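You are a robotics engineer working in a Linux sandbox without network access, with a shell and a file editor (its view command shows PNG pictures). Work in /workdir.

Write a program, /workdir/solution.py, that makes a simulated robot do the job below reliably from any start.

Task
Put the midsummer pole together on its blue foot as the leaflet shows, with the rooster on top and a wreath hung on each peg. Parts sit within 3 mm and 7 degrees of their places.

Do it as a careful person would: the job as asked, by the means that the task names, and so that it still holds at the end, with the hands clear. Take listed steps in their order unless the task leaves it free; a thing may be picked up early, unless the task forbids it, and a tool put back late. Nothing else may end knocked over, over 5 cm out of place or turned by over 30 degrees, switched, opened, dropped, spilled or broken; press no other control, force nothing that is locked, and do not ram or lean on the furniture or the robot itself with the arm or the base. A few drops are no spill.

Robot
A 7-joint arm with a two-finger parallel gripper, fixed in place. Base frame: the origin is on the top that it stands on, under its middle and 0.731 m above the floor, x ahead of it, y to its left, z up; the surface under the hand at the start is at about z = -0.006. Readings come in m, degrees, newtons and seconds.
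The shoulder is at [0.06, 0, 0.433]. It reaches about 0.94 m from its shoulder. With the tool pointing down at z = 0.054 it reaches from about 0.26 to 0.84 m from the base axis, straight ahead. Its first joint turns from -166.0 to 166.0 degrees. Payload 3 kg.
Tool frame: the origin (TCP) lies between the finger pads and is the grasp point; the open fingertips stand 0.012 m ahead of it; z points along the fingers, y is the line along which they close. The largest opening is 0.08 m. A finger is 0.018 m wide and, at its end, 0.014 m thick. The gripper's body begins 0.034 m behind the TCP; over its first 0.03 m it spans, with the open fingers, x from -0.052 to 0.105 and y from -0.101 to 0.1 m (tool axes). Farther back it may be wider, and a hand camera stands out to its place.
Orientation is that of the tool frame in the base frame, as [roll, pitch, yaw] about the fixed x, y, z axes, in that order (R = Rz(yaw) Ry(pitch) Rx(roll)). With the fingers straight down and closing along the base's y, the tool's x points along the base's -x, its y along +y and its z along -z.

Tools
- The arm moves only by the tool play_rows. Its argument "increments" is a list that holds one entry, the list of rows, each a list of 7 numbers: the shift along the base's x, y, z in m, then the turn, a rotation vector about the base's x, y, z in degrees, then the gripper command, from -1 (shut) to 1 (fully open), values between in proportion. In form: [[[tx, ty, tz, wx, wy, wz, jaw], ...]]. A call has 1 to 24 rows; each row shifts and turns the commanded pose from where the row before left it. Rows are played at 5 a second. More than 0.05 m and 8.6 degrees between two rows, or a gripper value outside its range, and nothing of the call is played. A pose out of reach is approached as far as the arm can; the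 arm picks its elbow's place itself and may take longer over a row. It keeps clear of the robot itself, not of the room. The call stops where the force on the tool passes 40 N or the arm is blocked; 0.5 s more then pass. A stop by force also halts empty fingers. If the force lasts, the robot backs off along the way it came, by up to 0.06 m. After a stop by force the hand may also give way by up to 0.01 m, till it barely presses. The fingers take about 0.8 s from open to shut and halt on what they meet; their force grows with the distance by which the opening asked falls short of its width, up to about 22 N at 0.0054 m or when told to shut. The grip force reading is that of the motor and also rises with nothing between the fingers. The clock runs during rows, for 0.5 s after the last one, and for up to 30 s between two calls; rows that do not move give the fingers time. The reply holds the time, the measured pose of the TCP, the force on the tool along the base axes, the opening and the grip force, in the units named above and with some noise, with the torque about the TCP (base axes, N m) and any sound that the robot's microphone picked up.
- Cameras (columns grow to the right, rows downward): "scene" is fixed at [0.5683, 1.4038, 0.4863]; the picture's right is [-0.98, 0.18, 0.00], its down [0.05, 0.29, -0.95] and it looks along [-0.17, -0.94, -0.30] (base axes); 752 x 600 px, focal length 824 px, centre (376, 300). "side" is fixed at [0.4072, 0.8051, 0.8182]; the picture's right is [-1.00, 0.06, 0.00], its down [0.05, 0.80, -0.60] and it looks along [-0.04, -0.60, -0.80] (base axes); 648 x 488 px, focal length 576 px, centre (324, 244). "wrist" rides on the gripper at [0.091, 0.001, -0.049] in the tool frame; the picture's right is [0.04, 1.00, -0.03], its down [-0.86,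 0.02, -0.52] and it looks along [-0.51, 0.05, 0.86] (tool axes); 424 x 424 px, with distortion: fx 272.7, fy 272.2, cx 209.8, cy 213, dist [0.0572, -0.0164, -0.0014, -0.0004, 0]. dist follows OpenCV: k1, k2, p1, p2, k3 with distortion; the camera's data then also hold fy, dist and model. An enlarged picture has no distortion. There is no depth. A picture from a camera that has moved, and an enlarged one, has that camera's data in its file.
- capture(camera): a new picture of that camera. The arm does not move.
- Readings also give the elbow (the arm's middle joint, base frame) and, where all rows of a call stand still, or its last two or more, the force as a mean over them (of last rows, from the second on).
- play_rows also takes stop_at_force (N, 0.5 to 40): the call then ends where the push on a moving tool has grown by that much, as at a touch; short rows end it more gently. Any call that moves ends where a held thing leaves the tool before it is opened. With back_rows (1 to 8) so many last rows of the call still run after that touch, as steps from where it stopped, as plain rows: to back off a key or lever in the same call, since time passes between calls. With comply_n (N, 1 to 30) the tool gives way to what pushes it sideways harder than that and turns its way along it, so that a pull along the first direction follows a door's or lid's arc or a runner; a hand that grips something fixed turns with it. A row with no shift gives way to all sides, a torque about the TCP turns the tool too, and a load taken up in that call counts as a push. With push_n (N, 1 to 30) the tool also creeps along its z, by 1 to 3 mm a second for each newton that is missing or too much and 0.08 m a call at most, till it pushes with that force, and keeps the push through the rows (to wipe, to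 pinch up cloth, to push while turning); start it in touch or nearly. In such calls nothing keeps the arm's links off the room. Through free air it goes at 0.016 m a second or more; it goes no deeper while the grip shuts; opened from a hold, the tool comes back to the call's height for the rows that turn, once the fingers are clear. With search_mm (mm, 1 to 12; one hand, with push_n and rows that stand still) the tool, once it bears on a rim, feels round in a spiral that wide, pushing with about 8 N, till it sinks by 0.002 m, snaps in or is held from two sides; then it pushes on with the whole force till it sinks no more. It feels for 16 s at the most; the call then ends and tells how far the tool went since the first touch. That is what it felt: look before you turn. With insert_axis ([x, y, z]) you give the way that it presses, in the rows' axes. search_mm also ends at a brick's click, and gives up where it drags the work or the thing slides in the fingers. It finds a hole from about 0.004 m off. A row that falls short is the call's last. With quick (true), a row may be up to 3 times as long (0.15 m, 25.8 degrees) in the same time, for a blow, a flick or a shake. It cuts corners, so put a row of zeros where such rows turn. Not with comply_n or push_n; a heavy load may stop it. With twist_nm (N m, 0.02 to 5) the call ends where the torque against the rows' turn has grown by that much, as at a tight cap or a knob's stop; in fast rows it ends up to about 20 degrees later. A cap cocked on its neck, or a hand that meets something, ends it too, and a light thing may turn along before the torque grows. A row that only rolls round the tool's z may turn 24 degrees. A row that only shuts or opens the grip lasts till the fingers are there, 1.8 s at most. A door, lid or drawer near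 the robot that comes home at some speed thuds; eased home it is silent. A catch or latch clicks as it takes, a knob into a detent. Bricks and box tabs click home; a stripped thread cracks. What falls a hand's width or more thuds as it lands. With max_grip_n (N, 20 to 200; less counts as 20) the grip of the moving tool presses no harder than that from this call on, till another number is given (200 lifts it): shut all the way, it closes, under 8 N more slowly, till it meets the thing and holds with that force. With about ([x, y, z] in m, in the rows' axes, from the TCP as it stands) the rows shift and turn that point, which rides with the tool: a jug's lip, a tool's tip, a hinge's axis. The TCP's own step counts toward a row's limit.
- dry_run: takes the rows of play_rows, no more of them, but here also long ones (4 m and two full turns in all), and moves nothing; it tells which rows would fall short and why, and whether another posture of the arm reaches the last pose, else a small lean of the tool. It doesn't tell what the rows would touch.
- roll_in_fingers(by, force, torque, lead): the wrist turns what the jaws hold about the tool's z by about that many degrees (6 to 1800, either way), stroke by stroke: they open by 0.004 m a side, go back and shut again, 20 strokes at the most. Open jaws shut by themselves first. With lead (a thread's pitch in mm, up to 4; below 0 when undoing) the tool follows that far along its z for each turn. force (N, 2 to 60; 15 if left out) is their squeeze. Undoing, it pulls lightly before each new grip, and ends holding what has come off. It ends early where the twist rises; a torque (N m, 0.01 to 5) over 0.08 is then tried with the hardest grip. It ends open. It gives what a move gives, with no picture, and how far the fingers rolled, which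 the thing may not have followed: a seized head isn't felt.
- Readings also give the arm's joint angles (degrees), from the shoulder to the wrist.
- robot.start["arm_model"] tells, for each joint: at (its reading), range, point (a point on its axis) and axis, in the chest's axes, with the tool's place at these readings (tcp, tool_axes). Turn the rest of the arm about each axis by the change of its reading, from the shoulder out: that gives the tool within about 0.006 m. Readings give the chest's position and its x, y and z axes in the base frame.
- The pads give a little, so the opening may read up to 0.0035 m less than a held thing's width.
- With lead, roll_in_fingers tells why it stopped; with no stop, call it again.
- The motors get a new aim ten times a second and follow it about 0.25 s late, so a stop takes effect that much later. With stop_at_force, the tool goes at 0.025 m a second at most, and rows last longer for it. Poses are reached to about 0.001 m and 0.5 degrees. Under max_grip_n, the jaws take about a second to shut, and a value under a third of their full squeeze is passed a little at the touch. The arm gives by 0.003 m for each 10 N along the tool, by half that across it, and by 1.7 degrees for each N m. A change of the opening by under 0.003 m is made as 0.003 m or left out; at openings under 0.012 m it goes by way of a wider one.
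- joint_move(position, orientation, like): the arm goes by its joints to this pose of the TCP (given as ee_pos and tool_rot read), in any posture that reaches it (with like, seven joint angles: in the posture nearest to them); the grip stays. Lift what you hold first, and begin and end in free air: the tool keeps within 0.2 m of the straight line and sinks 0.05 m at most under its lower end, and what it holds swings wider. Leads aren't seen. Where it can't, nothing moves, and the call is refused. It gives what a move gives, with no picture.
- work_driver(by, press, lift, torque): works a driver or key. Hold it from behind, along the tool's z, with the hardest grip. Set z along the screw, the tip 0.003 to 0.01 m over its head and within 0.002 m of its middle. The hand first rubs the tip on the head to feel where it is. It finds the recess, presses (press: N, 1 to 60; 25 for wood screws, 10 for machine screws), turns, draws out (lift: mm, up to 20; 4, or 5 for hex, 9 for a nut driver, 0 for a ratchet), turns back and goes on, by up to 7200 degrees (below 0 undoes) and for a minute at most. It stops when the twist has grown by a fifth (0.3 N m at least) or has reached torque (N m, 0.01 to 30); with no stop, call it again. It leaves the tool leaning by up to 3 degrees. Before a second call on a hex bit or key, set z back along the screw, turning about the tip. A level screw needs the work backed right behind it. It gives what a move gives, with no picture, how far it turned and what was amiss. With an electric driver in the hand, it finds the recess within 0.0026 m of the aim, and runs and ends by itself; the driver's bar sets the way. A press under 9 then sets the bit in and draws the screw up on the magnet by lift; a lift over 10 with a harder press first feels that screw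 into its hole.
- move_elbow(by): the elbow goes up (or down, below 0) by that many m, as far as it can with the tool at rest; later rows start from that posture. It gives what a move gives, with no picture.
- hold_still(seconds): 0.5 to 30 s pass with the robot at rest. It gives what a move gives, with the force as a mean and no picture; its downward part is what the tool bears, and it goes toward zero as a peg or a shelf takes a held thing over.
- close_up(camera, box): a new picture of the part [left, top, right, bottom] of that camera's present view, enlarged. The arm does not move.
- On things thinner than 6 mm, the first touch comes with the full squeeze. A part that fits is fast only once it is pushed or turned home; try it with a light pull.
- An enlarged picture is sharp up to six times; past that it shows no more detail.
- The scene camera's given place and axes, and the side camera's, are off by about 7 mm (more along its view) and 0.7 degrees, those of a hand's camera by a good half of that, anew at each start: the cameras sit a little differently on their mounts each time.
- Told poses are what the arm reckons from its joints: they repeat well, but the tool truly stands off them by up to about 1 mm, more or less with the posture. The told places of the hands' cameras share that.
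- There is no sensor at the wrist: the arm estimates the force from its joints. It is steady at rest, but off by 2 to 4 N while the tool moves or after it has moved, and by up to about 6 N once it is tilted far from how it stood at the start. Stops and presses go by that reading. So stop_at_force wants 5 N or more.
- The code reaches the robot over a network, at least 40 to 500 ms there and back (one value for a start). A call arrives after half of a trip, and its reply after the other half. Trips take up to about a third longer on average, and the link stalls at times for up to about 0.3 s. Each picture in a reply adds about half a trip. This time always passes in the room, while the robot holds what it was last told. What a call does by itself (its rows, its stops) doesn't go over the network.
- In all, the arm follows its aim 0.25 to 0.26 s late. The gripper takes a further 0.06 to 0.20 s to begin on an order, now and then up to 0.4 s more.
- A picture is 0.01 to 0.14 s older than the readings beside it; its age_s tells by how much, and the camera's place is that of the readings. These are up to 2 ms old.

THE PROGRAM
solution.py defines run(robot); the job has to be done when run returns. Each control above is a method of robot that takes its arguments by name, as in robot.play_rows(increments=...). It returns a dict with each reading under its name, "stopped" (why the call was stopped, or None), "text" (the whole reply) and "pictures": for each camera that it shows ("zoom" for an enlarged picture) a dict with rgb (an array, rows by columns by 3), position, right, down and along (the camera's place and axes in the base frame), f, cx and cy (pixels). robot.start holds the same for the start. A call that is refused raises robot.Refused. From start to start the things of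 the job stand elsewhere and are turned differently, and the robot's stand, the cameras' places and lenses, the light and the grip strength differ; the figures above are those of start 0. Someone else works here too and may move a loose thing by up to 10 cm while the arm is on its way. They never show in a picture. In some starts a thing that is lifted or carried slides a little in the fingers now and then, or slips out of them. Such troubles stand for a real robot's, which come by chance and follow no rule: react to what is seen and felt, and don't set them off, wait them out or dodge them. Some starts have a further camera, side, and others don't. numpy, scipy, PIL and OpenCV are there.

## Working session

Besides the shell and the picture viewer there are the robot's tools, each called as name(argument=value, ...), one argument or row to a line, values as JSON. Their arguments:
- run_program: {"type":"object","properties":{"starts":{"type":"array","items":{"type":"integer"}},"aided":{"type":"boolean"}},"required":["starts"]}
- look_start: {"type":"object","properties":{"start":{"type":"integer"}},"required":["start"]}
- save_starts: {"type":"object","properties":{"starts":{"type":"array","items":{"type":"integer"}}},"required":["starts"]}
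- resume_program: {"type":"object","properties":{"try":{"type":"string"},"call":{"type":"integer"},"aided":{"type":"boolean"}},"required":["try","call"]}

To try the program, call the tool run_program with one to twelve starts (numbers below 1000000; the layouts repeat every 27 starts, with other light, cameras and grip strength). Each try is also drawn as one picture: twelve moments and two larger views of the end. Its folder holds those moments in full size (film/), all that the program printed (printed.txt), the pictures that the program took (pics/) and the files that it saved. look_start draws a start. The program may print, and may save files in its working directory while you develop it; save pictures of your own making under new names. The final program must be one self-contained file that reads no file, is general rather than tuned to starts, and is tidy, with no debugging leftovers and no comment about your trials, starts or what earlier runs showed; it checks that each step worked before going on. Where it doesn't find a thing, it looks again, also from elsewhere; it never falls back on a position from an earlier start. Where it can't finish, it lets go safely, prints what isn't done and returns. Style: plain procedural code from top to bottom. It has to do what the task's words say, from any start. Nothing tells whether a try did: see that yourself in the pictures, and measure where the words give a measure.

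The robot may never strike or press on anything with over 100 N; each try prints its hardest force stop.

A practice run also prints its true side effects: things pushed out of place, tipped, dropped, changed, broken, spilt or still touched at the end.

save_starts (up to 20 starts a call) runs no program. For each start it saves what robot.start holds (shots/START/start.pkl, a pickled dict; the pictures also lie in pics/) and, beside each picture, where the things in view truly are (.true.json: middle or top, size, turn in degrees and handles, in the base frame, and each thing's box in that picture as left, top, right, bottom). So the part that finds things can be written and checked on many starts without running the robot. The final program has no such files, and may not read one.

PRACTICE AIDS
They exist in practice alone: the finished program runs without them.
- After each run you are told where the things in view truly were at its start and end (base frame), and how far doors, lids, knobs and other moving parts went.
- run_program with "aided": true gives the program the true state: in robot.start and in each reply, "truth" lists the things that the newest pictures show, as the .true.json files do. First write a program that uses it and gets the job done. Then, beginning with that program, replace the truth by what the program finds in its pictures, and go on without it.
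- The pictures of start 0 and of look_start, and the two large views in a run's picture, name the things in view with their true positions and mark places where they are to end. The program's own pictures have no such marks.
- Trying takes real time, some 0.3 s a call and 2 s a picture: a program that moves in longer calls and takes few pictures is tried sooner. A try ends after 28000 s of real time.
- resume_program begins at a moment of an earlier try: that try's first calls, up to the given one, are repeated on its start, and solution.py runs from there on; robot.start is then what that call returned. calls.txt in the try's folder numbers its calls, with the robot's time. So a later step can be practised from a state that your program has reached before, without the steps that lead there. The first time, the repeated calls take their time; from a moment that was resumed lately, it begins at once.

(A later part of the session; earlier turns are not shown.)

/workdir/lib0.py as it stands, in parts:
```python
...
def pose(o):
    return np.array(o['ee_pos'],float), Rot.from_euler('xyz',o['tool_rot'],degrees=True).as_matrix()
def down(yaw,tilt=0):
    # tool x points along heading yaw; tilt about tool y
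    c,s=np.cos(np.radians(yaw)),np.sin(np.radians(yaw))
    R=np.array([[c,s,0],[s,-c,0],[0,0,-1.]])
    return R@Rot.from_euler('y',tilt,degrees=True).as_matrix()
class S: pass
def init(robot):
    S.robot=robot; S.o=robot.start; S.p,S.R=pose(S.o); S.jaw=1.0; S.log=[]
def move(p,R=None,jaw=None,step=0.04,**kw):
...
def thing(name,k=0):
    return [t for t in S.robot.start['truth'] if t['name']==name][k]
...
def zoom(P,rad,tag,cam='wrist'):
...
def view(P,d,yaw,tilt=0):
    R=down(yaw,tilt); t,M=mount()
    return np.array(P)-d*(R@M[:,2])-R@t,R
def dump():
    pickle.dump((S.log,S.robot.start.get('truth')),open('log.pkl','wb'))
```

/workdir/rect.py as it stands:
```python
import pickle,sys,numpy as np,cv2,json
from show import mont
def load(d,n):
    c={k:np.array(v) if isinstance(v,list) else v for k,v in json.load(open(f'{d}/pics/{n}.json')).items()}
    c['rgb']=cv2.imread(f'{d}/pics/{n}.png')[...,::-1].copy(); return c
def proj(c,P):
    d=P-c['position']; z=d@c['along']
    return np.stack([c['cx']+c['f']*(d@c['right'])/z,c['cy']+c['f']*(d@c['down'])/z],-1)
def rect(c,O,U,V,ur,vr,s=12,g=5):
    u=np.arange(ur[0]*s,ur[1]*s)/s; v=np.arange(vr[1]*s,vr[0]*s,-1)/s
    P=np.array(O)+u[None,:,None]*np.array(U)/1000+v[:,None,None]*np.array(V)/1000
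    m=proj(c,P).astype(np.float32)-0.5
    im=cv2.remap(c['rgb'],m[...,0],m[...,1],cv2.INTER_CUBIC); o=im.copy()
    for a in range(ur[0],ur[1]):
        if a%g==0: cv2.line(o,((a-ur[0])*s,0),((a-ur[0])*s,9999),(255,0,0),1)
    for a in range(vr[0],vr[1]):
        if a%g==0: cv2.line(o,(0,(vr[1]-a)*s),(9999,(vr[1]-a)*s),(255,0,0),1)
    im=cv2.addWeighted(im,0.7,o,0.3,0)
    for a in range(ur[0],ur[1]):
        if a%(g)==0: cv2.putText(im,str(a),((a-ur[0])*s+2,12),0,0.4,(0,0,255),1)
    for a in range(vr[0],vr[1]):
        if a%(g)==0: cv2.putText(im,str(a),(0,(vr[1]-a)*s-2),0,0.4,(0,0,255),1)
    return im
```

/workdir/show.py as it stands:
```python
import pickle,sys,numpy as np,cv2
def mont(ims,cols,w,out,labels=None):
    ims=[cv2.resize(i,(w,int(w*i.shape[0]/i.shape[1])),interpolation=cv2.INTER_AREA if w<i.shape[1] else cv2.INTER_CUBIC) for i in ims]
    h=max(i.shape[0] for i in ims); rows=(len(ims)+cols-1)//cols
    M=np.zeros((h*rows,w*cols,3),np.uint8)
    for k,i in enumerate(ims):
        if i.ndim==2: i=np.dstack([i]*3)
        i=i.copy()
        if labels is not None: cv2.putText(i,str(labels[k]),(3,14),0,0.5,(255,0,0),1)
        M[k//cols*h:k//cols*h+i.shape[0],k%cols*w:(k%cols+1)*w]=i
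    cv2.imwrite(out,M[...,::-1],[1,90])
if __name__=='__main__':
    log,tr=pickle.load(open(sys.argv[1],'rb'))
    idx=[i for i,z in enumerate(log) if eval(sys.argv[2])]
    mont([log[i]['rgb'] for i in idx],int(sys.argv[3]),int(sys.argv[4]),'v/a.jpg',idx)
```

```bash
cd /workdir && cat >> lib0.py <<'E'
def fk(q):
    m=S.robot.start['arm_model']; R=np.eye(3); t=np.array(S.robot.start['chest position'],float)
    pts=[];axs=[]
    for a,p,d in zip(np.array(m['axis']),np.array(m['point']),np.radians(np.array(q)-m['at'])):
        pts.append(R@p+t); axs.append(R@a)
        Q=Rot.from_rotvec(a/np.linalg.norm(a)*d).as_matrix()
        t=t+R@(p-Q@p); R=R@Q
    return R@m['tcp']+t,R@np.array(m['tool_axes']).T,np.array(pts),np.array(axs)
def ik(p,R):
    rng=np.array(S.robot.start['arm_model']['range'])
    az=np.degrees(np.arctan2(p[1],p[0]-0.06)); h=np.degrees(np.arctan2(R[0,1],-R[1,1]))
    q7=(180+az-h+225)%360-225
    q=np.array([az,15,0,140,0,30,q7],float)
    W=np.array([1,1,0.05,1,1,1,1])
    for it in range(60):
        a,A,pts,axs=fk(q)
        e=np.r_[p-a,0.3*Rot.from_matrix(R@A.T).as_rotvec()]
        if np.linalg.norm(e)<1e-5: return q
        J=np.vstack([np.cross(axs,a-pts).T,0.3*axs.T])*W
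        dq=np.degrees(W*(J.T@np.linalg.solve(J@J.T+1e-5*np.eye(6),e)))
        q=np.clip(q+dq*min(1,20/abs(dq).max()),rng[:,0]+2,rng[:,1]-2)
    return None
def jmove(p,R):
    p=np.array(p,float); q=ik(p,R)
    if q is None: print('no ik',p); return False
    t=time.time()
    try: S.o=S.robot.joint_move(position=p.tolist(),orientation=Rot.from_matrix(R).as_euler('xyz',degrees=True).tolist(),like=q.tolist())
    except S.robot.Refused as e: print('refused',e); return False
    S.p,S.R=p,R
    a,Q=pose(S.o)
    print('jmove',np.round(p,4),'err',np.round((a-p)*1000,2),np.round(Rot.from_matrix(Q@R.T).as_rotvec(degrees=True),2),'t',S.o['clock'],'real',round(time.time()-t,2),q.round(),(S.o['joint angles']-q).round(),S.o['stopped'])
    return True
np.set_printoptions(suppress=True,linewidth=200)
E
cat lib0.py > solution.py; cat >> solution.py <<'E'
def run(robot):
    init(robot)
    f=np.array(thing('pole foot')['centre']); sc=robot.start['pictures']['scene']
    P=f+[0.03,0,0.09]
    v=P-sc['position']; az=np.degrees(np.arctan2(v[1],v[0]))%360
    move(P+[0,0,0.15])
    for y in (az-180,az,az-90):
        jmove(P,down(y))
        zoom(P+[0,0,0.07],0.13,'hand','scene'); zoom(P+[0,0,0.02],0.06,'hand','scene')
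    move(P+[0,0,0.05])
    for d in ([0.0003,0,0],[0.0003,0,0],[0.0003,0,0],[-0.0005,0,0],[-0.0005,0,0],[0,0.0005,0],[0,0.0005,0],[0,-0.001,0],[0,0,-0.001],[0,0,-0.01],[0,0,-0.01],[0,0,0.02],[0,0,0],[0,0,0]):
        move(S.p+d)
    for j in (-0.5,1):
        o=move(S.p,jaw=j); print(j,o['width'],o['finger_force'])
        if j in (-0.5,): zoom(None,0,'fingers')
    move(P+[0,0,0.2])
    for name,dz,rad,d,ys in [('leafy crossbar',0,0.09,0.31,[120,200,290,370]),('leafy pole',0.07,0.025,0.17,[370,300,220,140])]:
        c=np.array(thing(name)['centre'])
        for y in ys:
            p,R=view(c+[0,0,dz],d,y)
            if not jmove(p,R): continue
            zoom(c+[0,0,dz],rad,name)
            if name=='leafy pole':
                zoom(c,0.04,name);zoom(c-[0,0,0.07],0.03,name)
            else:
                a=np.radians(thing(name)['yaw']); u=np.array([np.cos(a),np.sin(a),0])
                zoom(c,0.03,name);zoom(c+0.065*u,0.03,name);zoom(c-0.065*u,0.03,name)
            zoom(None,0,'full')
    jmove(P+[0,0,0.2],down(180))
    for t in robot.start['truth'][:8]:
        zoom(t['centre'],max(t['size'])*0.6,t['name'],'scene')
    c=np.array(thing('leafy pole')['centre'])
    zoom(c+[0,0,0.04],0.04,'leafy pole','scene');zoom(c-[0,0,0.04],0.04,'leafy pole','scene')
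    dump()
E
```

```text
(no output)
```

run_program(
  starts=[6],
  aided=true,
)

```text
start 6: the program ran to its end; ended at 56 s after 84 calls; force stops 0; side effects: none; picture: runs/008_start6/film.png
truly, at the start (base frame, m): pole foot middle [0.378, 0.144, 0.017], turned 124.0 degrees; leafy pole middle [0.579, 0.196, 0.078], turned 124.0 degrees; spoked garland middle [0.68, 0.234, 0.004], turned -178.0 degrees; leafy crossbar middle [0.519, 0.305, 0.004], turned 21.0 degrees; pole spire middle [0.283, 0.001, 0.028], turned -17.0 degrees; gilt rooster middle [0.231, -0.091, 0.012], turned -179.0 degrees; flower wreath middle [0.27, 0.077, 0.023], turned 41.0 degrees; flower wreath middle [0.2, 0.017, 0.023], turned 41.0 degrees; midsummer pole board middle [0.415, 0.135, 0.004], turned -139.0 degrees; pocket diary middle [0.829, 0.126, -0.001], turned -67.0 degrees
truly, at the end (base frame, m): pole foot middle [0.378, 0.144, 0.017], turned 124.0 degrees; leafy pole middle [0.579, 0.196, 0.078], turned 124.0 degrees; spoked garland middle [0.68, 0.234, 0.004], turned -178.0 degrees; leafy crossbar middle [0.519, 0.305, 0.004], turned 21.0 degrees; pole spire middle [0.283, 0.001, 0.028], turned -17.0 degrees; gilt rooster middle [0.231, -0.091, 0.012], turned -179.0 degrees; flower wreath middle [0.27, 0.077, 0.023], turned 41.0 degrees; flower wreath middle [0.2, 0.017, 0.023], turned 41.0 degrees; midsummer pole board middle [0.415, 0.135, 0.004], turned -139.0 degrees; midsummer pole leaflet middle [0.595, -0.145, 0.123], turned -133.0 degrees
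truly, parts that move: disc player play key slides from 0 (shut) to 2 (open) mm: -0 at the start, -0 to -0 on the way, -0 at the end
-0.3 -0.3  0. ] [-0.1  -0.1   0.16] t 21.6 real 0.41 [] [23.5, 13.2, -0.9, 158.8, 0.5, 8.0, 22.7]
move [0.4079 0.144  0.136 ] err [-0.1  0.1  0.2] [-0.1  -0.1   0.16] t 22.4 real 0.4 [] [23.5, 15.5, -0.7, 158.1, 0.6, 6.4, 22.7]
move [0.4079 0.144  0.156 ] err [-0.7 -0.2 -0.6] [-0.1  -0.1   0.16] t 23.1 real 0.41 [] [23.7, 11.1, -1.1, 159.2, 0.3, 9.7, 22.9]
move [0.4079 0.144  0.156 ] err [-0.4 -0.1 -0.6] [-0.1  -0.1   0.16] t 23.9 real 0.4 [] [23.7, 11.2, -1.0, 159.1, 0.4, 9.7, 22.8]
move [0.4079 0.144  0.156 ] err [-0.4 -0.1 -0.6] [-0.1  -0.1   0.16] t 24.7 real 0.4 [] [23.7, 11.2, -1.0, 159.1, 0.4, 9.7, 22.8]
move [0.4079 0.144  0.156 ] err [-0.4 -0.1 -0.7] [-0.1  -0.1   0.16] t 26.1 real 0.75 [] [23.7, 11.2, -1.0, 159.1, 0.4, 9.7, 22.8]
-0.5 0.0205 0.1
move [0.4079 0.144  0.156 ] err [-0.5 -0.1 -0.1] [-0.1  -0.1   0.16] t 27.5 real 0.65 [] [23.7, 11.0, -1.0, 159.2, 0.3, 9.8, 22.8]
1 0.0797 0.1
move [0.408 0.144 0.307] err [-0.   0.3  0.3] [-0.1  -0.2   0.16] t 28.9 real 0.69 [] [23.4, -17.9, -0.9, 158.6, -0.7, 39.2, 23.6]
jmove [0.4671 0.3926 0.1999] err [-0.14  0.67 -0.03] [ 0.04  0.14 -0.1 ] t 31.6 real 1.34 [ 44.  24.  -0. 124.  -0.  32. 104.] [ 1.  0. -1. -0.  1.  0. -0.] None
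jmove [0.4237 0.2691 0.1999] err [0.   0.06 0.27] [ 0.2  -0.25  0.  ] t 35.0 real 1.44 [ 36.  11.  -0. 147.  -0.  23.  16.] [-2. -0.  2.  0. -1. -0.  1.] None
jmove [0.5549 0.2097 0.1999] err [ 0.34 -0.3  -0.13] [-0.06 -0.13  0.1 ] t 38.7 real 2.12 [ 23.  21.  -0. 130.  -0.  30. -87.] [-3.  0.  3.  0. -2. -0.  2.] None
jmove [0.6191 0.3238 0.1999] err [-0.28 -0.46 -0.53] [0.18 0.13 0.1 ] t 41.7 real 1.73 [  30.   34.   -0.  105.   -0.   40. -160.] [-2.  0.  2.  0. -1. -0.  1.] None
jmove [0.5931 0.201  0.2343] err [-0.18 -0.02 -0.11] [ 0.31 -0.05  0.  ] t 43.6 real 0.75 [  21.   20.   -0.  123.   -0.   37. -169.] [-2. -0.  2.  0. -1. -0.  0.] None
jmove [0.5885 0.1845 0.2343] err [ 0.16 -0.18  0.19] [ 0.  -0.   0.1] t 46.4 real 1.2 [  19.   19.   -0.  125.   -0.   36. -101.] [-1.  0.  1. -0. -0. -0.  0.] None
jmove [0.5693 0.1846 0.2343] err [-0.02  0.09 -0.11] [ 0.05 -0.22  0.1 ] t 49.4 real 1.4 [ 20.  17.  -0. 129.  -0.  34. -20.] [ 0.  0. -0.  0.  0. -0. -0.] None
jmove [0.5661 0.2036 0.2343] err [ 0.2   0.04 -0.31] [-0.01  0.14  0.1 ] t 52.5 real 1.84 [ 22.  17.  -0. 128.  -0.  35.  62.] [ 0.  0.  0. -0.  0.  0. -0.] None
jmove [0.408 0.144 0.307] err [-0.5 -0.4 -0.1] [ 0.2 -0.1  0. ] t 54.7 real 1.13 [ 22. -18.  -0. 159.   0.  39.  22.] [-1. -0.  1.  0.  1. -0. -1.] None
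```

```bash
cd /workdir && head -16 runs/008_start6/printed.txt | cut -c1-90; python3 - <<'E'
from rect import *
from scipy.spatial.transform import Rotation as Rot
log,tr=pickle.load(open('runs/008_start6/log.pkl','rb'))
ims=[]
for i in (4,0):
    c=log[i]; R=Rot.from_euler('xyz',c['rot'],degrees=True).as_matrix()
    print(R.T@(c['position']-c['ee']))
    ims.append(rect(c,c['ee'],R[:,0] if i==4 else R[:,1],-R[:,2],(-130,130) if i==4 else (-115,115),(-30,210),s=4,g=10))
cv2.imwrite('v/a.jpg',np.hstack(ims)[...,::-1])
E
python3 -c "
import sys; sys.argv=['','']
from show import *
log,tr=pickle.load(open('runs/008_start6/log.pkl','rb'))
idx=[6,7,8,9,12,13,14,27,28,29,33,37,46,51,52]
mont([log[i]['rgb'] for i in idx],5,380,'v/b.jpg',idx)"
```

```text
move [0.408 0.144 0.257] err [-0.8  0.3 -0.4] [ 0.2 -0.2  0. ] t 1.4 real 0.77 [] [26.0, -
jmove [0.408 0.144 0.107] err [-0.  -0.1 -0.4] [-0.   -0.    0.06] t 4.2 real 1.48 [ 22.  
jmove [0.408 0.144 0.107] err [-0.2  0.2 -0.4] [-0.1   0.1   0.26] t 9.5 real 2.73 [ 22.  
jmove [0.408 0.144 0.107] err [-0.1 -0.3 -0.5] [-0.1  -0.1   0.06] t 12.7 real 1.55 [ 22. 
move [0.408 0.144 0.157] err [-0.2  0.1 -0.4] [-0.1  -0.1   0.16] t 13.9 real 0.61 [] [23.
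move [0.4083 0.144  0.157 ] err [-0.2  0.3 -0.5] [-0.1  -0.1   0.16] t 14.6 real 0.46 [] [
move [0.4086 0.144  0.157 ] err [-0.5  0.2 -0.5] [-0.1  -0.1   0.16] t 15.4 real 0.56 [] [
move [0.4089 0.144  0.157 ] err [0.2 0.1 0.6] [-0.1  -0.1   0.16] t 16.2 real 0.4 [] [23.7
move [0.4084 0.144  0.157 ] err [0.5 0.1 0.5] [-0.1  -0.1   0.16] t 16.9 real 0.41 [] [23.
move [0.4079 0.144  0.157 ] err [-0.   0.3  0.3] [-0.1  -0.1   0.16] t 17.7 real 0.36 [] [
move [0.4079 0.1445 0.157 ] err [ 0.1 -0.3  0.3] [-0.1  -0.1   0.16] t 18.5 real 0.36 [] [
move [0.4079 0.145  0.157 ] err [0.1 0.4 0.4] [-0.1  -0.1   0.16] t 19.3 real 0.36 [] [23.
move [0.4079 0.144  0.157 ] err [-0.   0.1  0.1] [-0.1  -0.1   0.16] t 20.0 real 0.38 [] [
move [0.4079 0.144  0.156 ] err [0.1 0.3 0.2] [-0.1  -0.1   0.16] t 20.8 real 0.53 [] [23.
move [0.4079 0.144  0.146 ] err [-0.3 -0.3  0. ] [-0.1  -0.1   0.16] t 21.6 real 0.41 [] [
move [0.4079 0.144  0.136 ] err [-0.1  0.1  0.2] [-0.1  -0.1   0.16] t 22.4 real 0.4 [] [2
[-0.00144355  0.80240238 -0.25969873]
[ 0.80265338  0.00089484 -0.2582    ]
```

View /workdir/v/a.jpg

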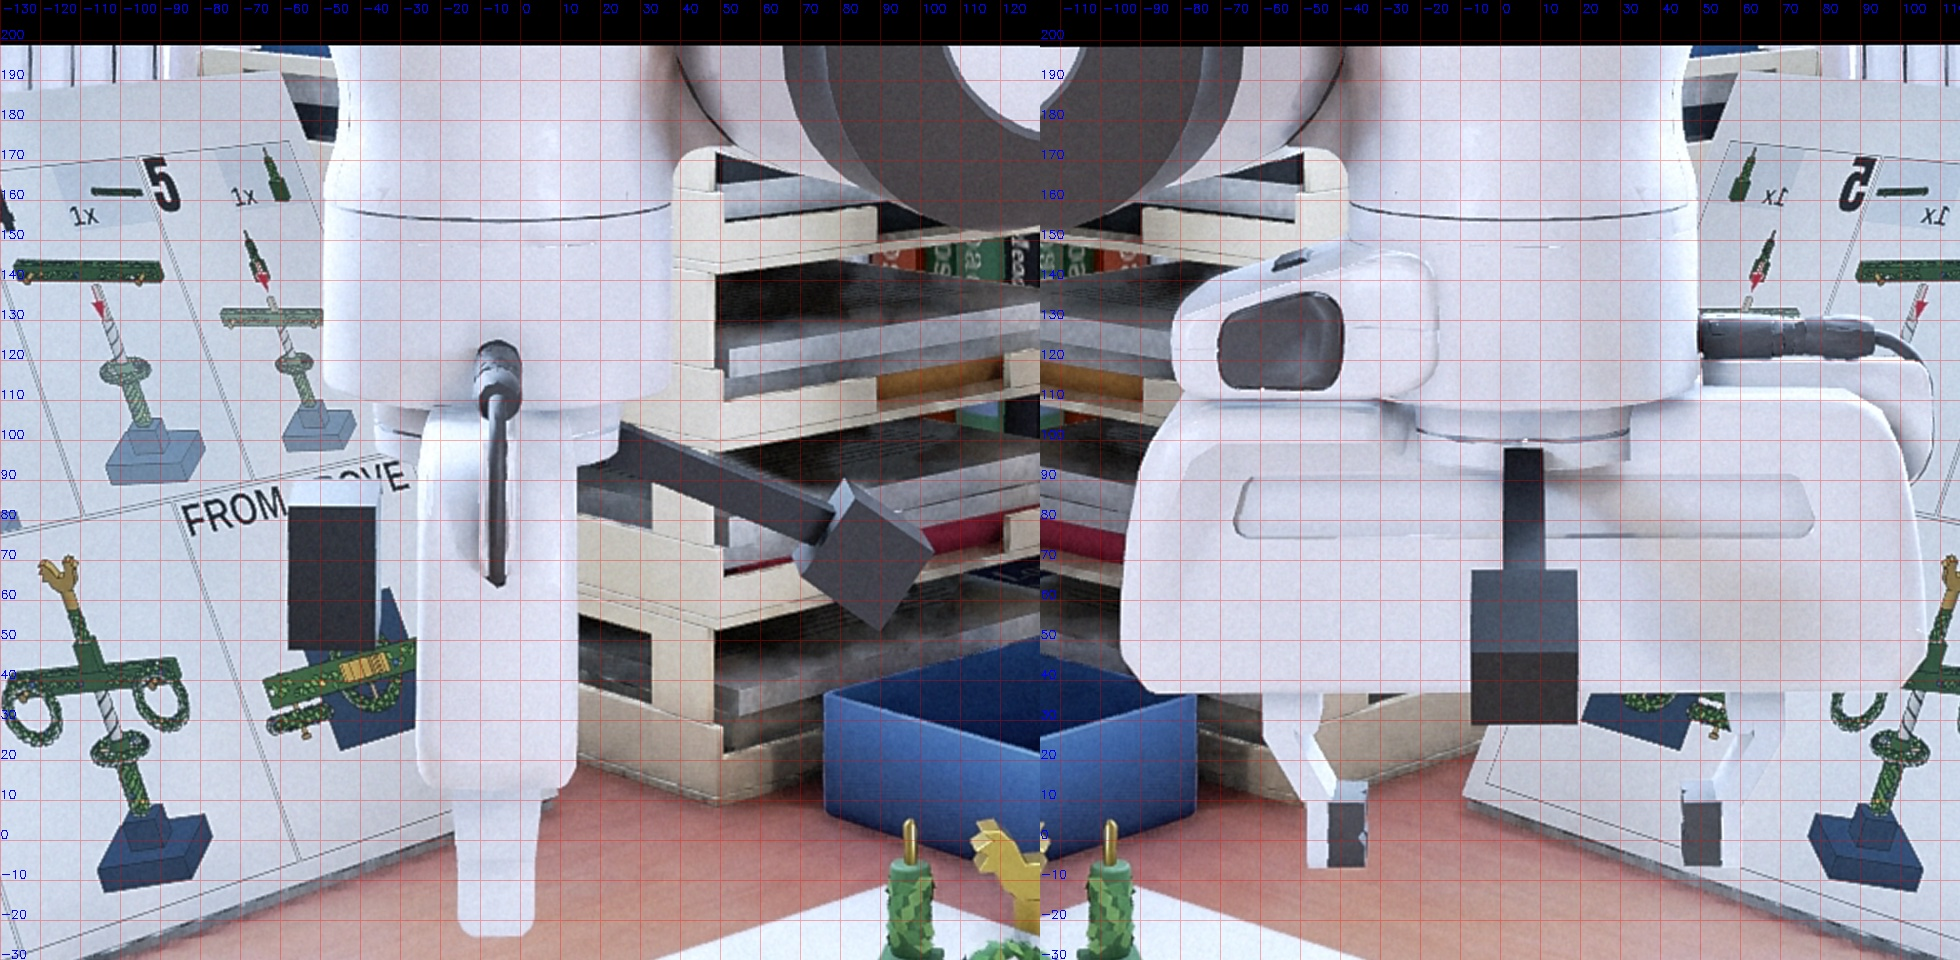

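View /workdir/v/b.jpg

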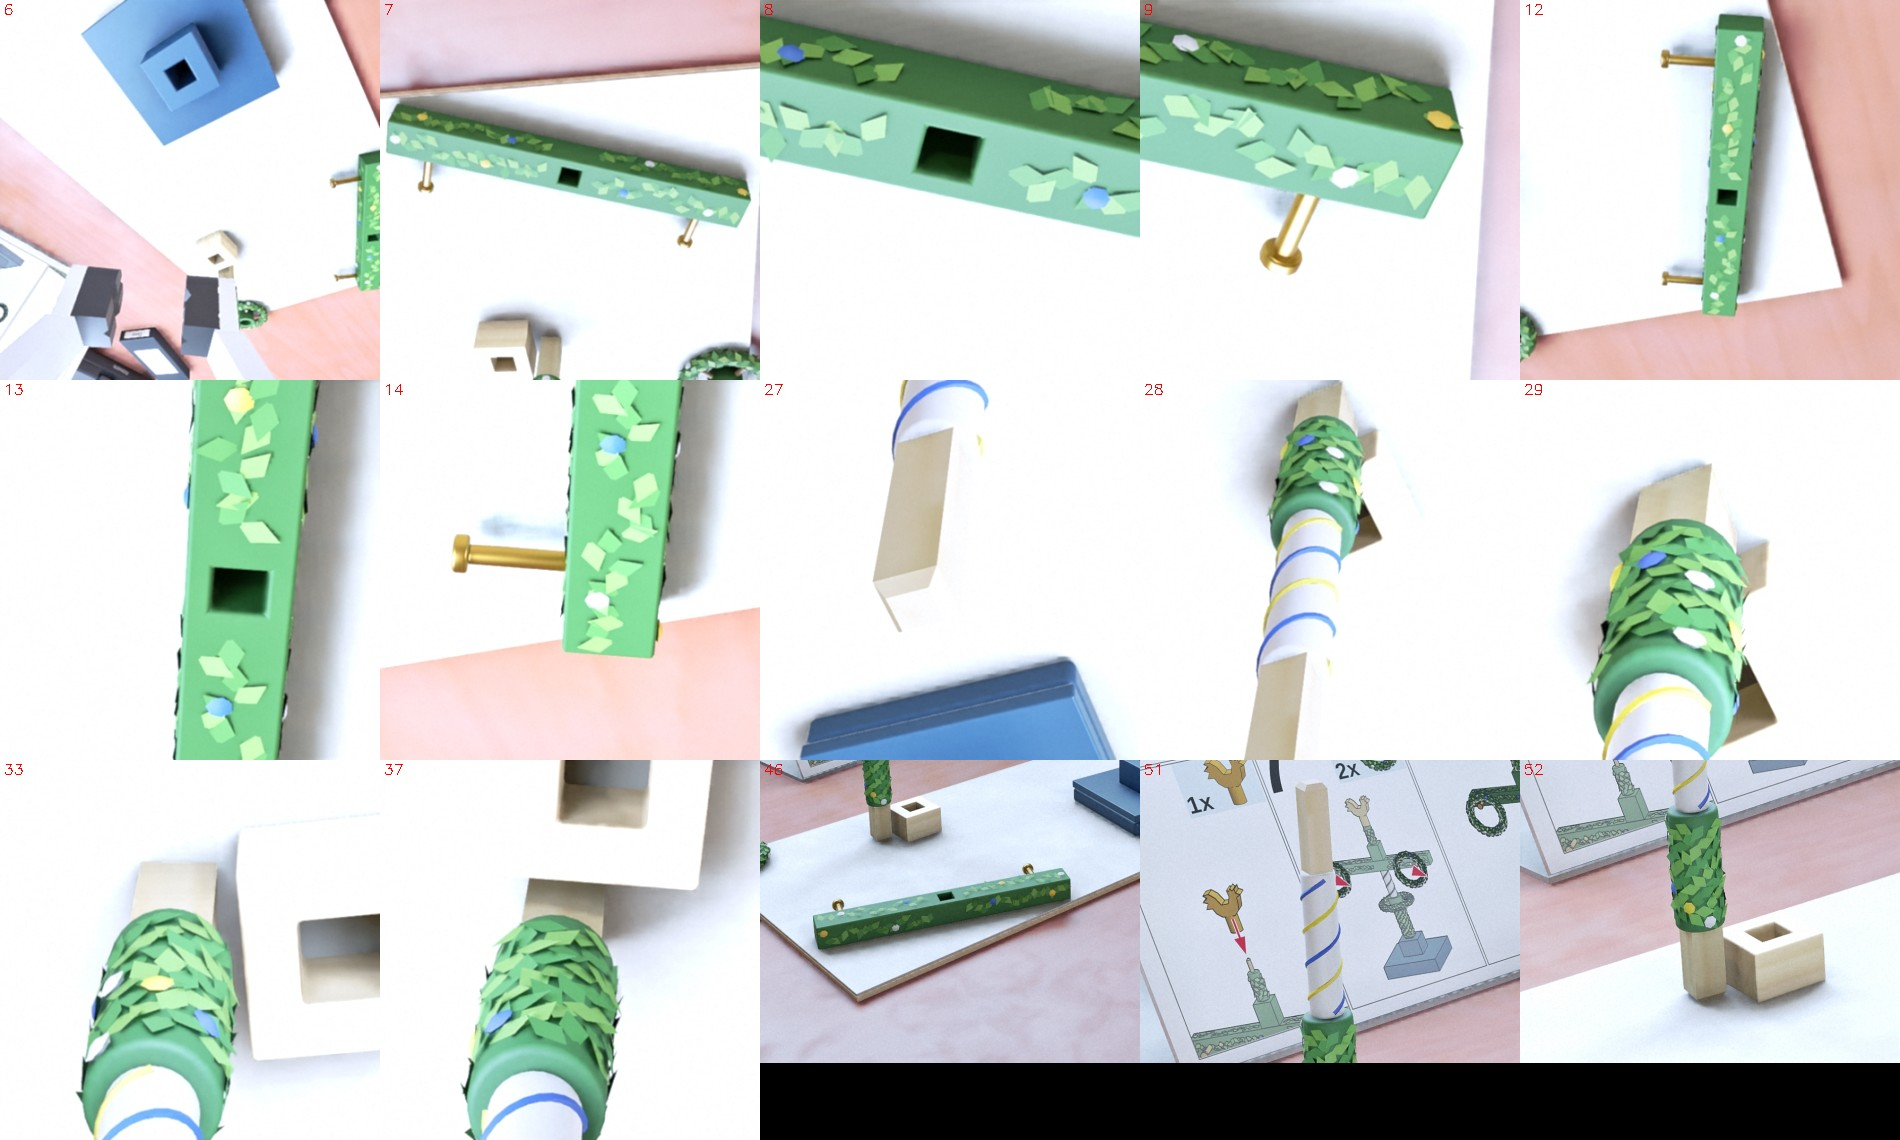

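```bash
cd /workdir && python3 - <<'E'
from rect import *
ims=[]
for s in (0,6,24,25,21,3):
    d=pickle.load(open(f'shots/{s}/start.pkl','rb')); c=d['pictures']['side']
    u=np.arange(-250,350,1.0); 
    P=np.stack([*np.meshgrid(u,300-np.arange(600.)),np.full((600,600),100.)],-1)/1000
    m=proj(c,P).astype(np.float32); im=cv2.remap(c['rgb'],m[...,0],m[...,1],cv2.INTER_CUBIC)
    for a in range(0,600,50):
        cv2.line(im,(a,0),(a,600),(255,0,0),1); cv2.line(im,(0,a),(600,a),(255,0,0),1)
        cv2.putText(im,str(a-250),(a+2,12),0,0.4,(0,255,0),1); cv2.putText(im,str(300-a),(2,a-2),0,0.4,(0,255,0),1)
    ims.append(im)
mont(ims[:4],4,480,'v/a.jpg')
# leaflet top view
c=load('runs/003_start5','023_zoom')
src=np.float32([[1091-752,835-600],[1251.5-752,873.5-600],[1203.5-752,1033.5-600],[1043-752,990-600]])
s=5; dst=np.float32([[-43,-43],[43,-43],[43,43],[-43,43]])*s+np.float32([500,250])
im=cv2.warpPerspective(c['rgb'],cv2.getPerspectiveTransform(src,dst),(1000,500),flags=cv2.INTER_CUBIC)
o=im.copy()
for a in range(0,1000,50): cv2.line(o,(a,0),(a,600),(255,0,0),1); cv2.line(o,(0,a),(1000,a),(255,0,0),1)
im=cv2.addWeighted(im,.7,o,.3,0)
r=cv2.resize(c['rgb'][50:300,0:200],None,fx=2,fy=2,interpolation=cv2.INTER_CUBIC)
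r2=cv2.resize(c['rgb'][50:130,60:140],(500,500),interpolation=cv2.INTER_CUBIC)
b=np.hstack([im,r,r2]); a=cv2.imread('v/a.jpg')[:,:1900]
cv2.imwrite('v/a.jpg',np.vstack([a,b[...,::-1]]))
E
```

```text
(no output)
```

View /workdir/v/a.jpg

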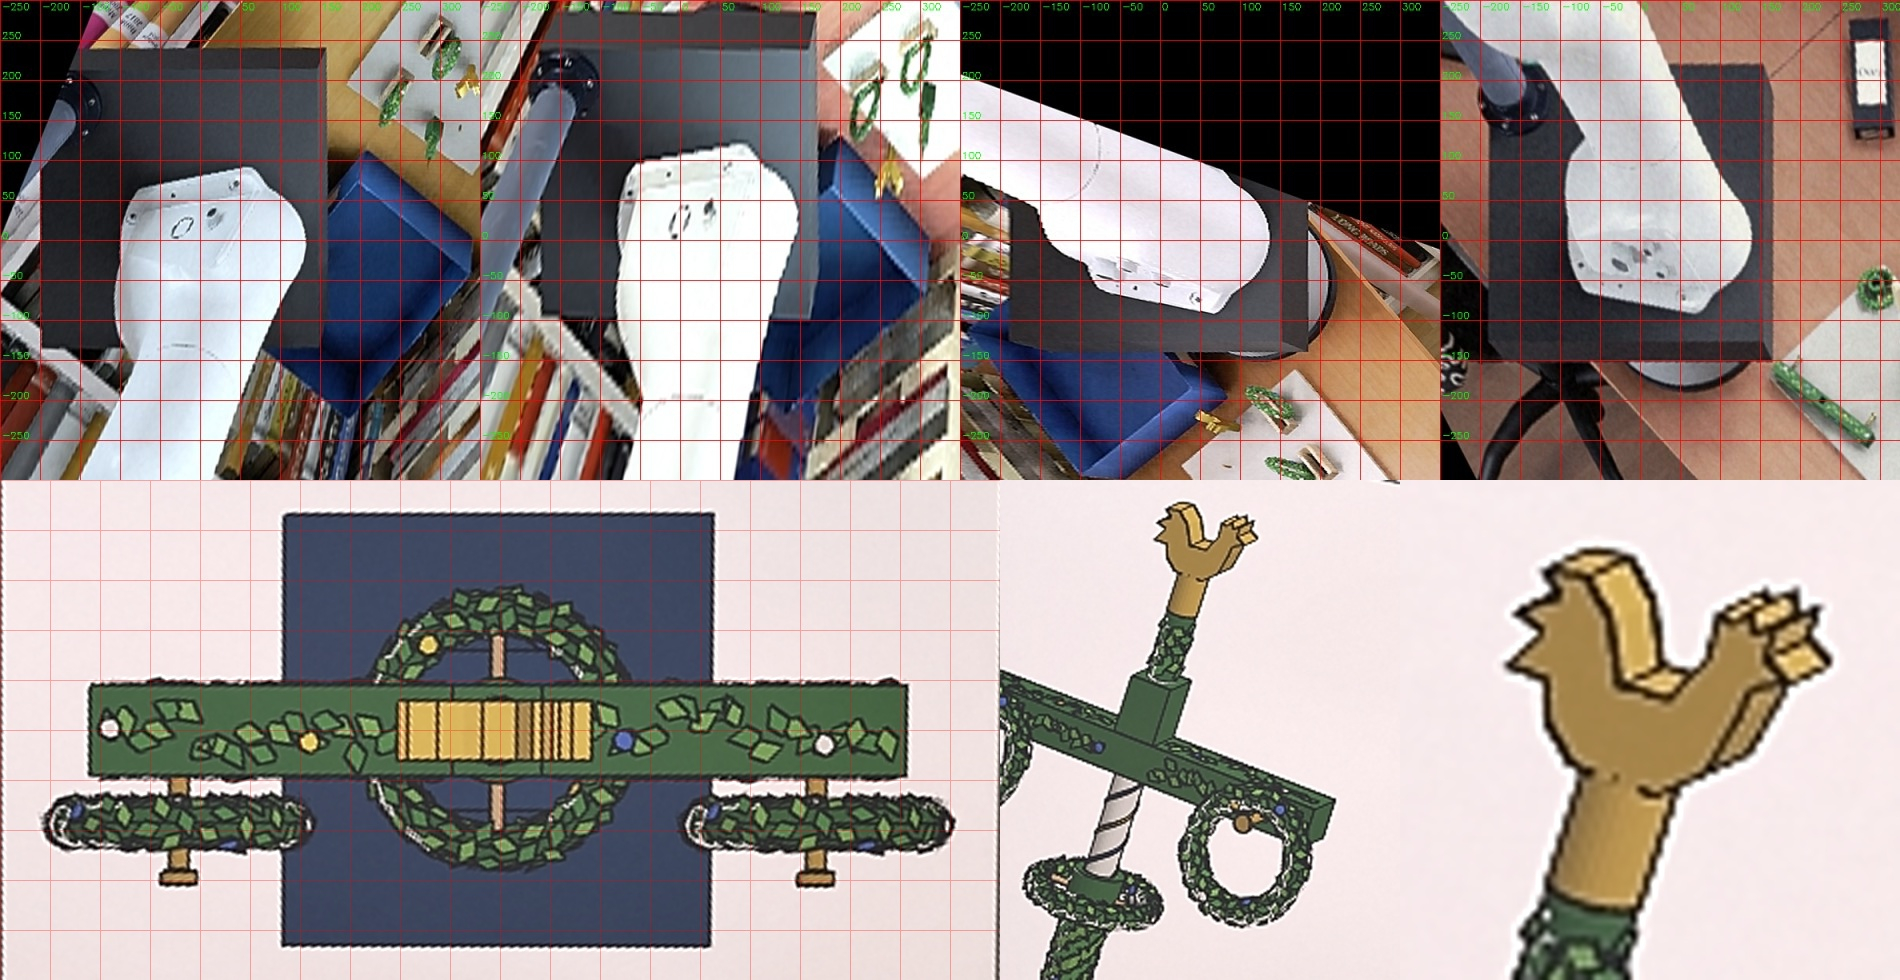

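```bash
mkdir -p /workdir/src && cd /workdir && cat > src/a_geometry.py <<'E'
"""Put the midsummer pole together on its foot, step by step as the leaflet shows.

The parts are found by their colours and outlines. Each one is measured closely with the
hand's camera before it is gripped, again in the hand, and once more where it has been put.
Poses are 4 x 4 matrices in metres; the shapes of the parts are written in millimetres.
"""
from itertools import product

import cv2
import numpy as np
from scipy.spatial import ConvexHull
from scipy.spatial.transform import Rotation

MM = 0.001
UP = np.array([0.0, 0.0, 1.0])


# ---------------------------------------------------------------- poses

def frame(place=(0, 0, 0), turn=(0, 0, 0)):
    """A pose from a place in m and a rotation vector in degrees."""
    pose = np.eye(4)
    pose[:3, :3] = cv2.Rodrigues(np.radians(np.array(turn, float)))[0]
    pose[:3, 3] = place
    return pose


def at(x, y, z):
    return frame(np.array([x, y, z]) * MM)


def about(axis, degrees):
    return frame(turn=np.eye(3)["xyz".index(axis)] * degrees)


def inverse(pose):
    return np.linalg.inv(pose)


def carry(pose, points):
    return np.asarray(points) @ pose[:3, :3].T + pose[:3, 3]


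def turn_between(a, b):
    """The rotation vector (degrees, outer axes) that takes pose a to pose b."""
    return Rotation.from_matrix(b[:3, :3] @ a[:3, :3].T).as_rotvec(degrees=True)


def apart(a, b):
    """Distance (m) and angle (degrees) between two poses."""
    return np.linalg.norm(a[:3, 3] - b[:3, 3]), np.linalg.norm(turn_between(a, b))


# ---------------------------------------------------------------- the parts

def block(x, y, z, bevel=0.3):
    corners = np.array(list(product(x, y, z)), float)
    inward = np.sign(corners.mean(0) - corners) * bevel
    return np.vstack([corners + inward * (1 - axis) for axis in np.eye(3)])


def squares(*levels):
    return np.array([(x * side / 2, y * side / 2, z) for side, z in levels
                     for x, y in product((-1, 1), repeat=2)])


def discs(*levels, corners=24):
    angles = np.arange(corners) * 2 * np.pi / corners
    return np.array([(r * np.cos(a), r * np.sin(a), z) for r, z in levels for a in angles])


def slab(outline, thickness):
    return np.array([(x, side * thickness / 2, z) for x, z in outline for side in (-1, 1)])


def around(points, times):
    return [carry(about("z", 360 * k / times), points) for k in range(times)]


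def hoop(radius, tube, z):
    section = discs((tube, 0), corners=12)[:, [0, 2, 1]] + (radius, 0, z)
    piece = np.vstack([section, carry(about("z", 22.5), section)])
    return [("leafy", points) for points in around(piece, 16)]


def solid(paint, points):
    """A convex piece with its bounding planes; a flat one is a mere mark on a face."""
    points = np.array(points, float) * MM
    planes = None
    if np.linalg.matrix_rank(points - points[0], tol=1e-6) == 3:
        planes = np.unique(ConvexHull(points).equations.round(6), axis=0)
    return {"paint": paint, "points": points, "planes": planes}


def skin(solids):
    """Points about 3 mm apart all over a part, for the checks of clearance."""
    points = []
    for piece in solids:
        if piece["planes"] is not None:
            for a, b, c in piece["points"][ConvexHull(piece["points"]).simplices]:
                n = int(max(np.linalg.norm(b - a), np.linalg.norm(c - a)) / (3 * MM)) + 1
                u, v = np.triu_indices(n + 1)
                points.append(a + np.outer(u / n, b - a) + np.outer(1 - v / n, c - a))
    points = np.vstack(points)
    return points[np.unique(np.round(points / (3 * MM)), axis=0, return_index=True)[1]]


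PEG_X, PEG_Z = 64, 7.5
PEG = discs((2, -9), (2, -28.5))[:, [0, 2, 1]]
PEG_HEAD = discs((3.5, -28.5), (3.5, -31))[:, [0, 2, 1]]
SPOKE = discs((1.4, 10), (1.4, 19), corners=8)[:, [2, 0, 1]] + (0, 0, 4.5)
TENON_FACE = np.array([(4.3, y, z) for y in (-4.2, 4.2) for z in (129, 160.5)])
SHAPES = {
    "foot": [("blue", block((-43, 43), (-43, 43), (0, 20), 0.6)),
             ("blue", block((-16, 16), (-16, 16), (19, 40))),
             ("plain", squares((31.6, 40))), ("hole", squares((12.8, 40)))],
    "pole": [("plain", squares((9, 0), (12, 2.5), (12, 30))),
             ("leafy", discs((9, 30), (9.3, 34), (9.3, 70), (8.8, 75))),
             ("plain", discs((6.1, 75), (6.1, 129))),
             ("plain", squares((8.5, 129), (8.5, 160.5), (5.5, 163))),
             *[("plain", face) for face in around(TENON_FACE, 4)]],
    "garland": [*hoop(22.5, 4.8, 4.5), ("green", discs((10, 0), (10, 14))),
                ("hole", discs((6.5, 14))), *[("wood", spoke) for spoke in around(SPOKE, 4)]],
    "crossbar": [("green", block((-82, 82), (-9, 9), (0, 15))),
                 ("hole", squares((9.2, 15))), ("hole", squares((9.2, 0))),
                 *[("gold", piece + (x, 0, PEG_Z)) for piece in (PEG, PEG_HEAD)
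                   for x in (-PEG_X, PEG_X)]],
    "spire": [("green", block((-9, 9), (-9, 9), (0, 23))),
              ("leafy", discs((6.3, 23), (6.3, 45))), ("green", discs((6, 45), (6, 49), (5, 50))),
              ("gold", discs((2, 50), (2, 61), (0.8, 63)))],
    "rooster": [("gold", discs((5.5, 0), (5.5, 16))),
                *[("gold", slab(outline, 12)) for outline in (
                    [(-6.2, 16), (6, 16), (12, 21), (14, 29), (-13.5, 25), (-11.5, 20)],
                    [(3.8, 27), (14, 28), (14.8, 37), (14.4, 41), (10.6, 41.8), (7.1, 40.3)],
                    [(14, 33), (18.3, 35.3), (14, 37.6)],
                    [(-3, 27), (-7.7, 35.2), (-11.7, 38.4), (-17.6, 37.9), (-19.8, 32), (-18.8, 25)])]],
    "wreath": hoop(22.2, 4.8, 0),
}
SOLIDS = {kind: [solid(*piece) for piece in pieces] for kind, pieces in SHAPES.items()}
SKIN = {kind: skin(solids) for kind, solids in SOLIDS.items()}
E
cat > src/b_vision.py <<'E'


# ---------------------------------------------------------------- fitting outlines to pictures

GREEN, BLUE, GOLD, DARK, WARM = range(5)
# For each paint: the colour map that falls at its outline, and how true that outline is (mm).
PAINTS = {"green": (GREEN, 0.15), "leafy": (GREEN, 0.5), "blue": (BLUE, 0.2), "gold": (GOLD, 0.2),
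          "hole": (DARK, 0.15), "wood": (WARM, 0.25), "plain": (-1, 0.2)}


def colour_maps(rgb):
    """How green, blue, golden, dark and warm each pixel is."""
    r, g, b = np.moveaxis(np.asarray(rgb, np.float32), -1, 0)
    level = np.maximum(np.maximum(r, g), b) + 15
    return np.stack([np.clip((g - np.maximum(r, b)) / level / 0.2, 0, 1),
                     np.clip(np.minimum(b - r, 3 * (b - g)) / level / 0.45, 0, 1),
                     np.clip((np.minimum(r, g) - b - 2 * np.maximum(g - r, 0)) / level / 0.6, 0, 1),
                     -0.6 * np.log(level),
                     np.clip((r - g) / level / 0.3, -1, 1)], axis=-1)


def pixels(view, points):
    """Where points, given in the camera's own frame, lie in its picture."""
    return view["centre"] + view["f"] * points[..., :2] / np.maximum(points[..., 2:], 0.01)


def in_picture(view, spots, border=0.0):
    size = np.array(view["rgb"].shape[1::-1])
    return np.all((spots >= border) & (spots <= size - 1 - border), axis=-1)


def ray_entry(piece, origin, rays):
    """At what multiple of each ray a convex piece is entered; infinite if it is missed."""
    entry = np.full(len(rays), np.inf)
    middle = piece["points"].mean(0)
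    radius = np.linalg.norm(piece["points"] - middle, axis=1).max()
    toward = middle - origin
    near = toward @ toward - (rays @ toward) ** 2 / (rays ** 2).sum(1) < radius ** 2
    if near.any():
        slope = rays[near] @ piece["planes"][:, :3].T + 1e-12
        t = -(piece["planes"][:, :3] @ origin + piece["planes"][:, 3]) / slope
        first, last = np.where(slope < 0, t, 0).max(1), np.where(slope > 0, t, np.inf).min(1)
        entry[near] = np.where(first < last, first, np.inf)
    return entry


def outline(view, kind, pose, others):
    """Samples along the visible outline of a part; all poses are in the camera's frame."""
    samples = []
    for index, piece in enumerate(SOLIDS[kind]):
        spots = pixels(view, carry(pose, piece["points"]))
        ring = cv2.convexHull(spots.astype(np.float32), returnPoints=False)[:, 0]
        if cv2.contourArea(spots[ring].astype(np.float32)) < 4:
            continue
        after = np.roll(ring, -1)
        sides = spots[after] - spots[ring]
        lengths = np.linalg.norm(sides, axis=1)
        ends = np.cumsum(lengths)
        way = np.arange(1, ends[-1], 5.0)
        side = np.searchsorted(ends, way)
        share = ((ends[side] - way) / lengths[side])[:, None]
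        points = share * piece["points"][ring[side]] + (1 - share) * piece["points"][after[side]]
        normals = sides[side][:, ::-1] * (1, -1) / lengths[side, None]
        samples.append(np.c_[points, normals, np.tile((index, *PAINTS[piece["paint"]]), (len(way), 1))])
    samples = np.vstack(samples + [np.zeros((0, 8))])
    samples = samples[in_picture(view, pixels(view, carry(pose, samples[:, :3])), 3)]
    points = carry(pose, samples[:, :3])
    outward = np.c_[samples[:, 3:5], np.zeros(len(samples))]
    rays = np.vstack([points - 0.4 * MM * outward, points + 0.7 * MM * outward])
    ahead = 1 - 2.5 * MM / np.linalg.norm(points, axis=1)
    keep = np.ones(len(samples), bool)
    for number, (solids, place) in enumerate([(SOLIDS[kind], pose), *others]):
        origin, turned = inverse(place)[:3, 3], rays @ place[:3, :3]
        for index, piece in enumerate(solids):
            if piece["planes"] is not None:
                inner, outer = ray_entry(piece, origin, turned).reshape(2, -1)
                colour = PAINTS[piece["paint"]][0]
                merged = np.isfinite(outer) & (samples[:, 6] == colour) & (colour >= 0)
                own = (samples[:, 5] == index) & (number == 0)
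                keep &= own | ~(merged | (np.minimum(inner, outer) < ahead))
    return samples[keep]


def edges_across(view, spots, normals, colours, reach):
    """Offsets (pixels) and strengths of the edges that cross each sample's normal."""
    step = max(0.7, reach / 14)
    offsets = np.arange(-16, 17) * step
    image = cv2.GaussianBlur(view["rgb"].astype(np.float32), (0, 0), 0.7 * step)
    strip = 0
    for aside in (-1.5, 0, 1.5):
        line = (spots + aside * normals[:, ::-1] * (1, -1))[:, None] + offsets[:, None] * normals[:, None]
        strip = strip + cv2.remap(image, line.astype(np.float32), None, cv2.INTER_LINEAR,
                                  borderMode=cv2.BORDER_REPLICATE) / 3
    change = np.linalg.norm(strip[:, 2:] - strip[:, :-2], axis=2) / 60
    tint = colour_maps(strip)[np.arange(len(spots)), :, colours]
    fall = np.maximum(tint[:, :-2] - tint[:, 2:], 0) * 3
    response = np.where(colours[:, None] < 0, 1.5 * change, np.sqrt(change * fall))
    left, middle, right = response[:, :-2], response[:, 1:-1], response[:, 2:]
    peak = (middle > left) & (middle >= right)
    shift = np.where(peak, 0.5 * (left - right) / np.minimum(left - 2 * middle + right, -1e-9), 0)
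    return offsets[2:-2] + shift * step, peak * middle ** 2 / (middle ** 2 + 0.3 ** 2)


def fit_outline(kind, views, placed, others, spread, reaches):
    """Fit the numbers x of placed(x, view), the part's pose in each view's camera frame.

    spread holds how far each number may be from zero, reaches how far (mm) edges are sought in
    each round. Returns x and, for each view, the share of the outline that lies on edges.
    """
    spread = np.array(spread, float)
    x = np.zeros(len(spread))
    for reach in reaches:
        shares, terms = np.zeros(len(views)), []
        for number, view in enumerate(views):
            pose = placed(x * spread, view)
            samples = outline(view, kind, pose, others(view))
            if len(samples) < 10:
                continue
            points, normals = samples[:, :3], samples[:, 3:5]
            spots = pixels(view, carry(pose, points))
            scale = view["f"] * MM / np.median(carry(pose, points)[:, 2])
            slopes = np.array([((pixels(view, carry(placed((x + d) * spread, view), points)) - spots)
                                * normals).sum(1) / 0.01 for d in 0.01 * np.eye(len(x))]).T
            offsets, strengths = edges_across(view, spots, normals, samples[:, 6].astype(int), reach * scale)
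            terms.append((number, slopes, offsets, strengths, np.hypot(0.5, samples[:, 7] * scale), reach * scale))
        step = np.zeros(len(x))
        for narrowing in (0.6, 0.5, 0.4, 0.3, 0.2, 0.15):
            matrix, vector = np.eye(len(x)), -x
            for number, slopes, offsets, strengths, noise, span in terms:
                window = np.hypot(narrowing * span, 1.5 * noise)
                votes = strengths * np.exp(-0.5 * ((offsets - (slopes @ step)[:, None]) / window[:, None]) ** 2)
                best = np.arange(len(votes)), votes.argmax(1)
                weights = votes[best] / (noise ** 2 + (0.05 * span) ** 2) * min(1, 60 / len(votes))
                matrix = matrix + slopes.T @ (slopes * weights[:, None])
                vector = vector + slopes.T @ (weights * offsets[best])
                shares[number] = votes[best].mean()
            step = np.linalg.solve(matrix, vector)
        x = x + step
    return x * spread, shares
E
cat > dev0.py <<'E'
exec(open('src/a_geometry.py').read()); exec(open('src/b_vision.py').read())
import pickle,time
from show import mont
np.set_printoptions(precision=3,suppress=True,linewidth=200)
def mkview(z):
    T=np.eye(4); T[:3,:3]=np.array([z['right'],z['down'],z['along']]).T; T[:3,3]=z['position']
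    return dict(rgb=z['rgb'],f=z['f'],centre=np.array([z['cx'],z['cy']])-0.5,told=T,tag=z['tag'],cam=z['cam'])
def draw(view,kind,pose,others=(),im=None,k=2):
    s=outline(view,kind,pose,others)
    if im is None: im=cv2.resize(view['rgb'],None,fx=k,fy=k,interpolation=cv2.INTER_CUBIC)
    for p in pixels(view,carry(pose,s[:,:3])): cv2.circle(im,tuple((((p+0.5)*k-0.5)*16).astype(int)),24,(255,0,0),-1,cv2.LINE_AA,4)
    return im
NAMES={'pole foot':'foot','leafy pole':'pole','spoked garland':'garland','leafy crossbar':'crossbar','pole spire':'spire','gilt rooster':'rooster','flower wreath':'wreath'}
def truepose(t):
    k=NAMES[t['name']]; c=np.array(t['centre'])
    T=frame(c)@about('z',t['yaw'])
    if k=='wreath': return T@about('x',90)
    return T@at(*dict(foot=(0,0,-20),pole=(0,0,-81.5),garland=(0,0,-7),crossbar=(0,11,-7.5),spire=(0,0,-31.5),rooster=(0.7,0,-21))[k])
E
cat > /tmp/t1.py <<'E'
exec(open('dev0.py').read())
ims=[];out={}
for run in ('006_start2','008_start6'):
    log,tr=pickle.load(open(f'runs/{run}/log.pkl','rb'))
    V=[mkview(z) for z in log]
    th={}
    for t in tr[:8]: th.setdefault(t['name'],t)
    name='pole foot' if run[2]=='6' else 'leafy crossbar'
    vs=[v for v in V if v['tag']==name and v['cam']=='wrist']
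    T0=truepose(th[name]); t=time.time()
    pl=lambda x,v: inverse(v['told']@frame(x[6:9],x[9:]))@T0@frame(x[:3],x[3:6])
    x,sh=fit_outline(NAMES[name],vs,pl,lambda v:[],[.01,.01,.01,.01,.01,5,.004,.004,.004,.5,.5,.5],[10,6,3,1.5,1,1])
    print(run,x[:3]*1000,x[3:6],x[6:9]*1000,x[9:],sh,time.time()-t)
    fix=frame(x[6:9],x[9:])
    for name in NAMES:
        vs=[v for v in V if v['tag']==name and v['cam']=='wrist']
        if not vs or (name=='leafy crossbar' and run[2]=='6'): continue
        T0=truepose(th[name]); t=time.time()
        pl=lambda x,v: inverse(v['told']@fix)@T0@frame(x[:3],x[3:6])
        x,sh=fit_outline(NAMES[name],vs,pl,lambda v:[],[.01,.01,.01,2,2,5],[4,2,1,1])
        print('  ',name,x[:3]*1000,x[3:6],sh,round(time.time()-t,2))
        out[run,NAMES[name]]=(vs,fix,T0@frame(x[:3],x[3:6]))
        for v in vs[:2 if name in('pole foot','leafy pole') else 1]: ims.append(draw(v,NAMES[name],pl(x,v)))
        if name=='leafy crossbar': ims.append(draw(vs[2],NAMES[name],pl(x,vs[2])))
mont(ims,4,480,'v/a.jpg')
pickle.dump(out,open('/tmp/fits.pkl','wb'))
E
PYTHONPATH=. python3 /tmp/t1.py
```

```text
Traceback (most recent call last):
  File "/tmp/t1.py", line 1, in <module>
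    exec(open('dev0.py').read())
    ~~~~^^^^^^^^^^^^^^^^^^^^^^^^
  File "<string>", line 1, in <module>
  File "<string>", line 9, in <module>
ModuleNotFoundError: No module named 'cv2'
```

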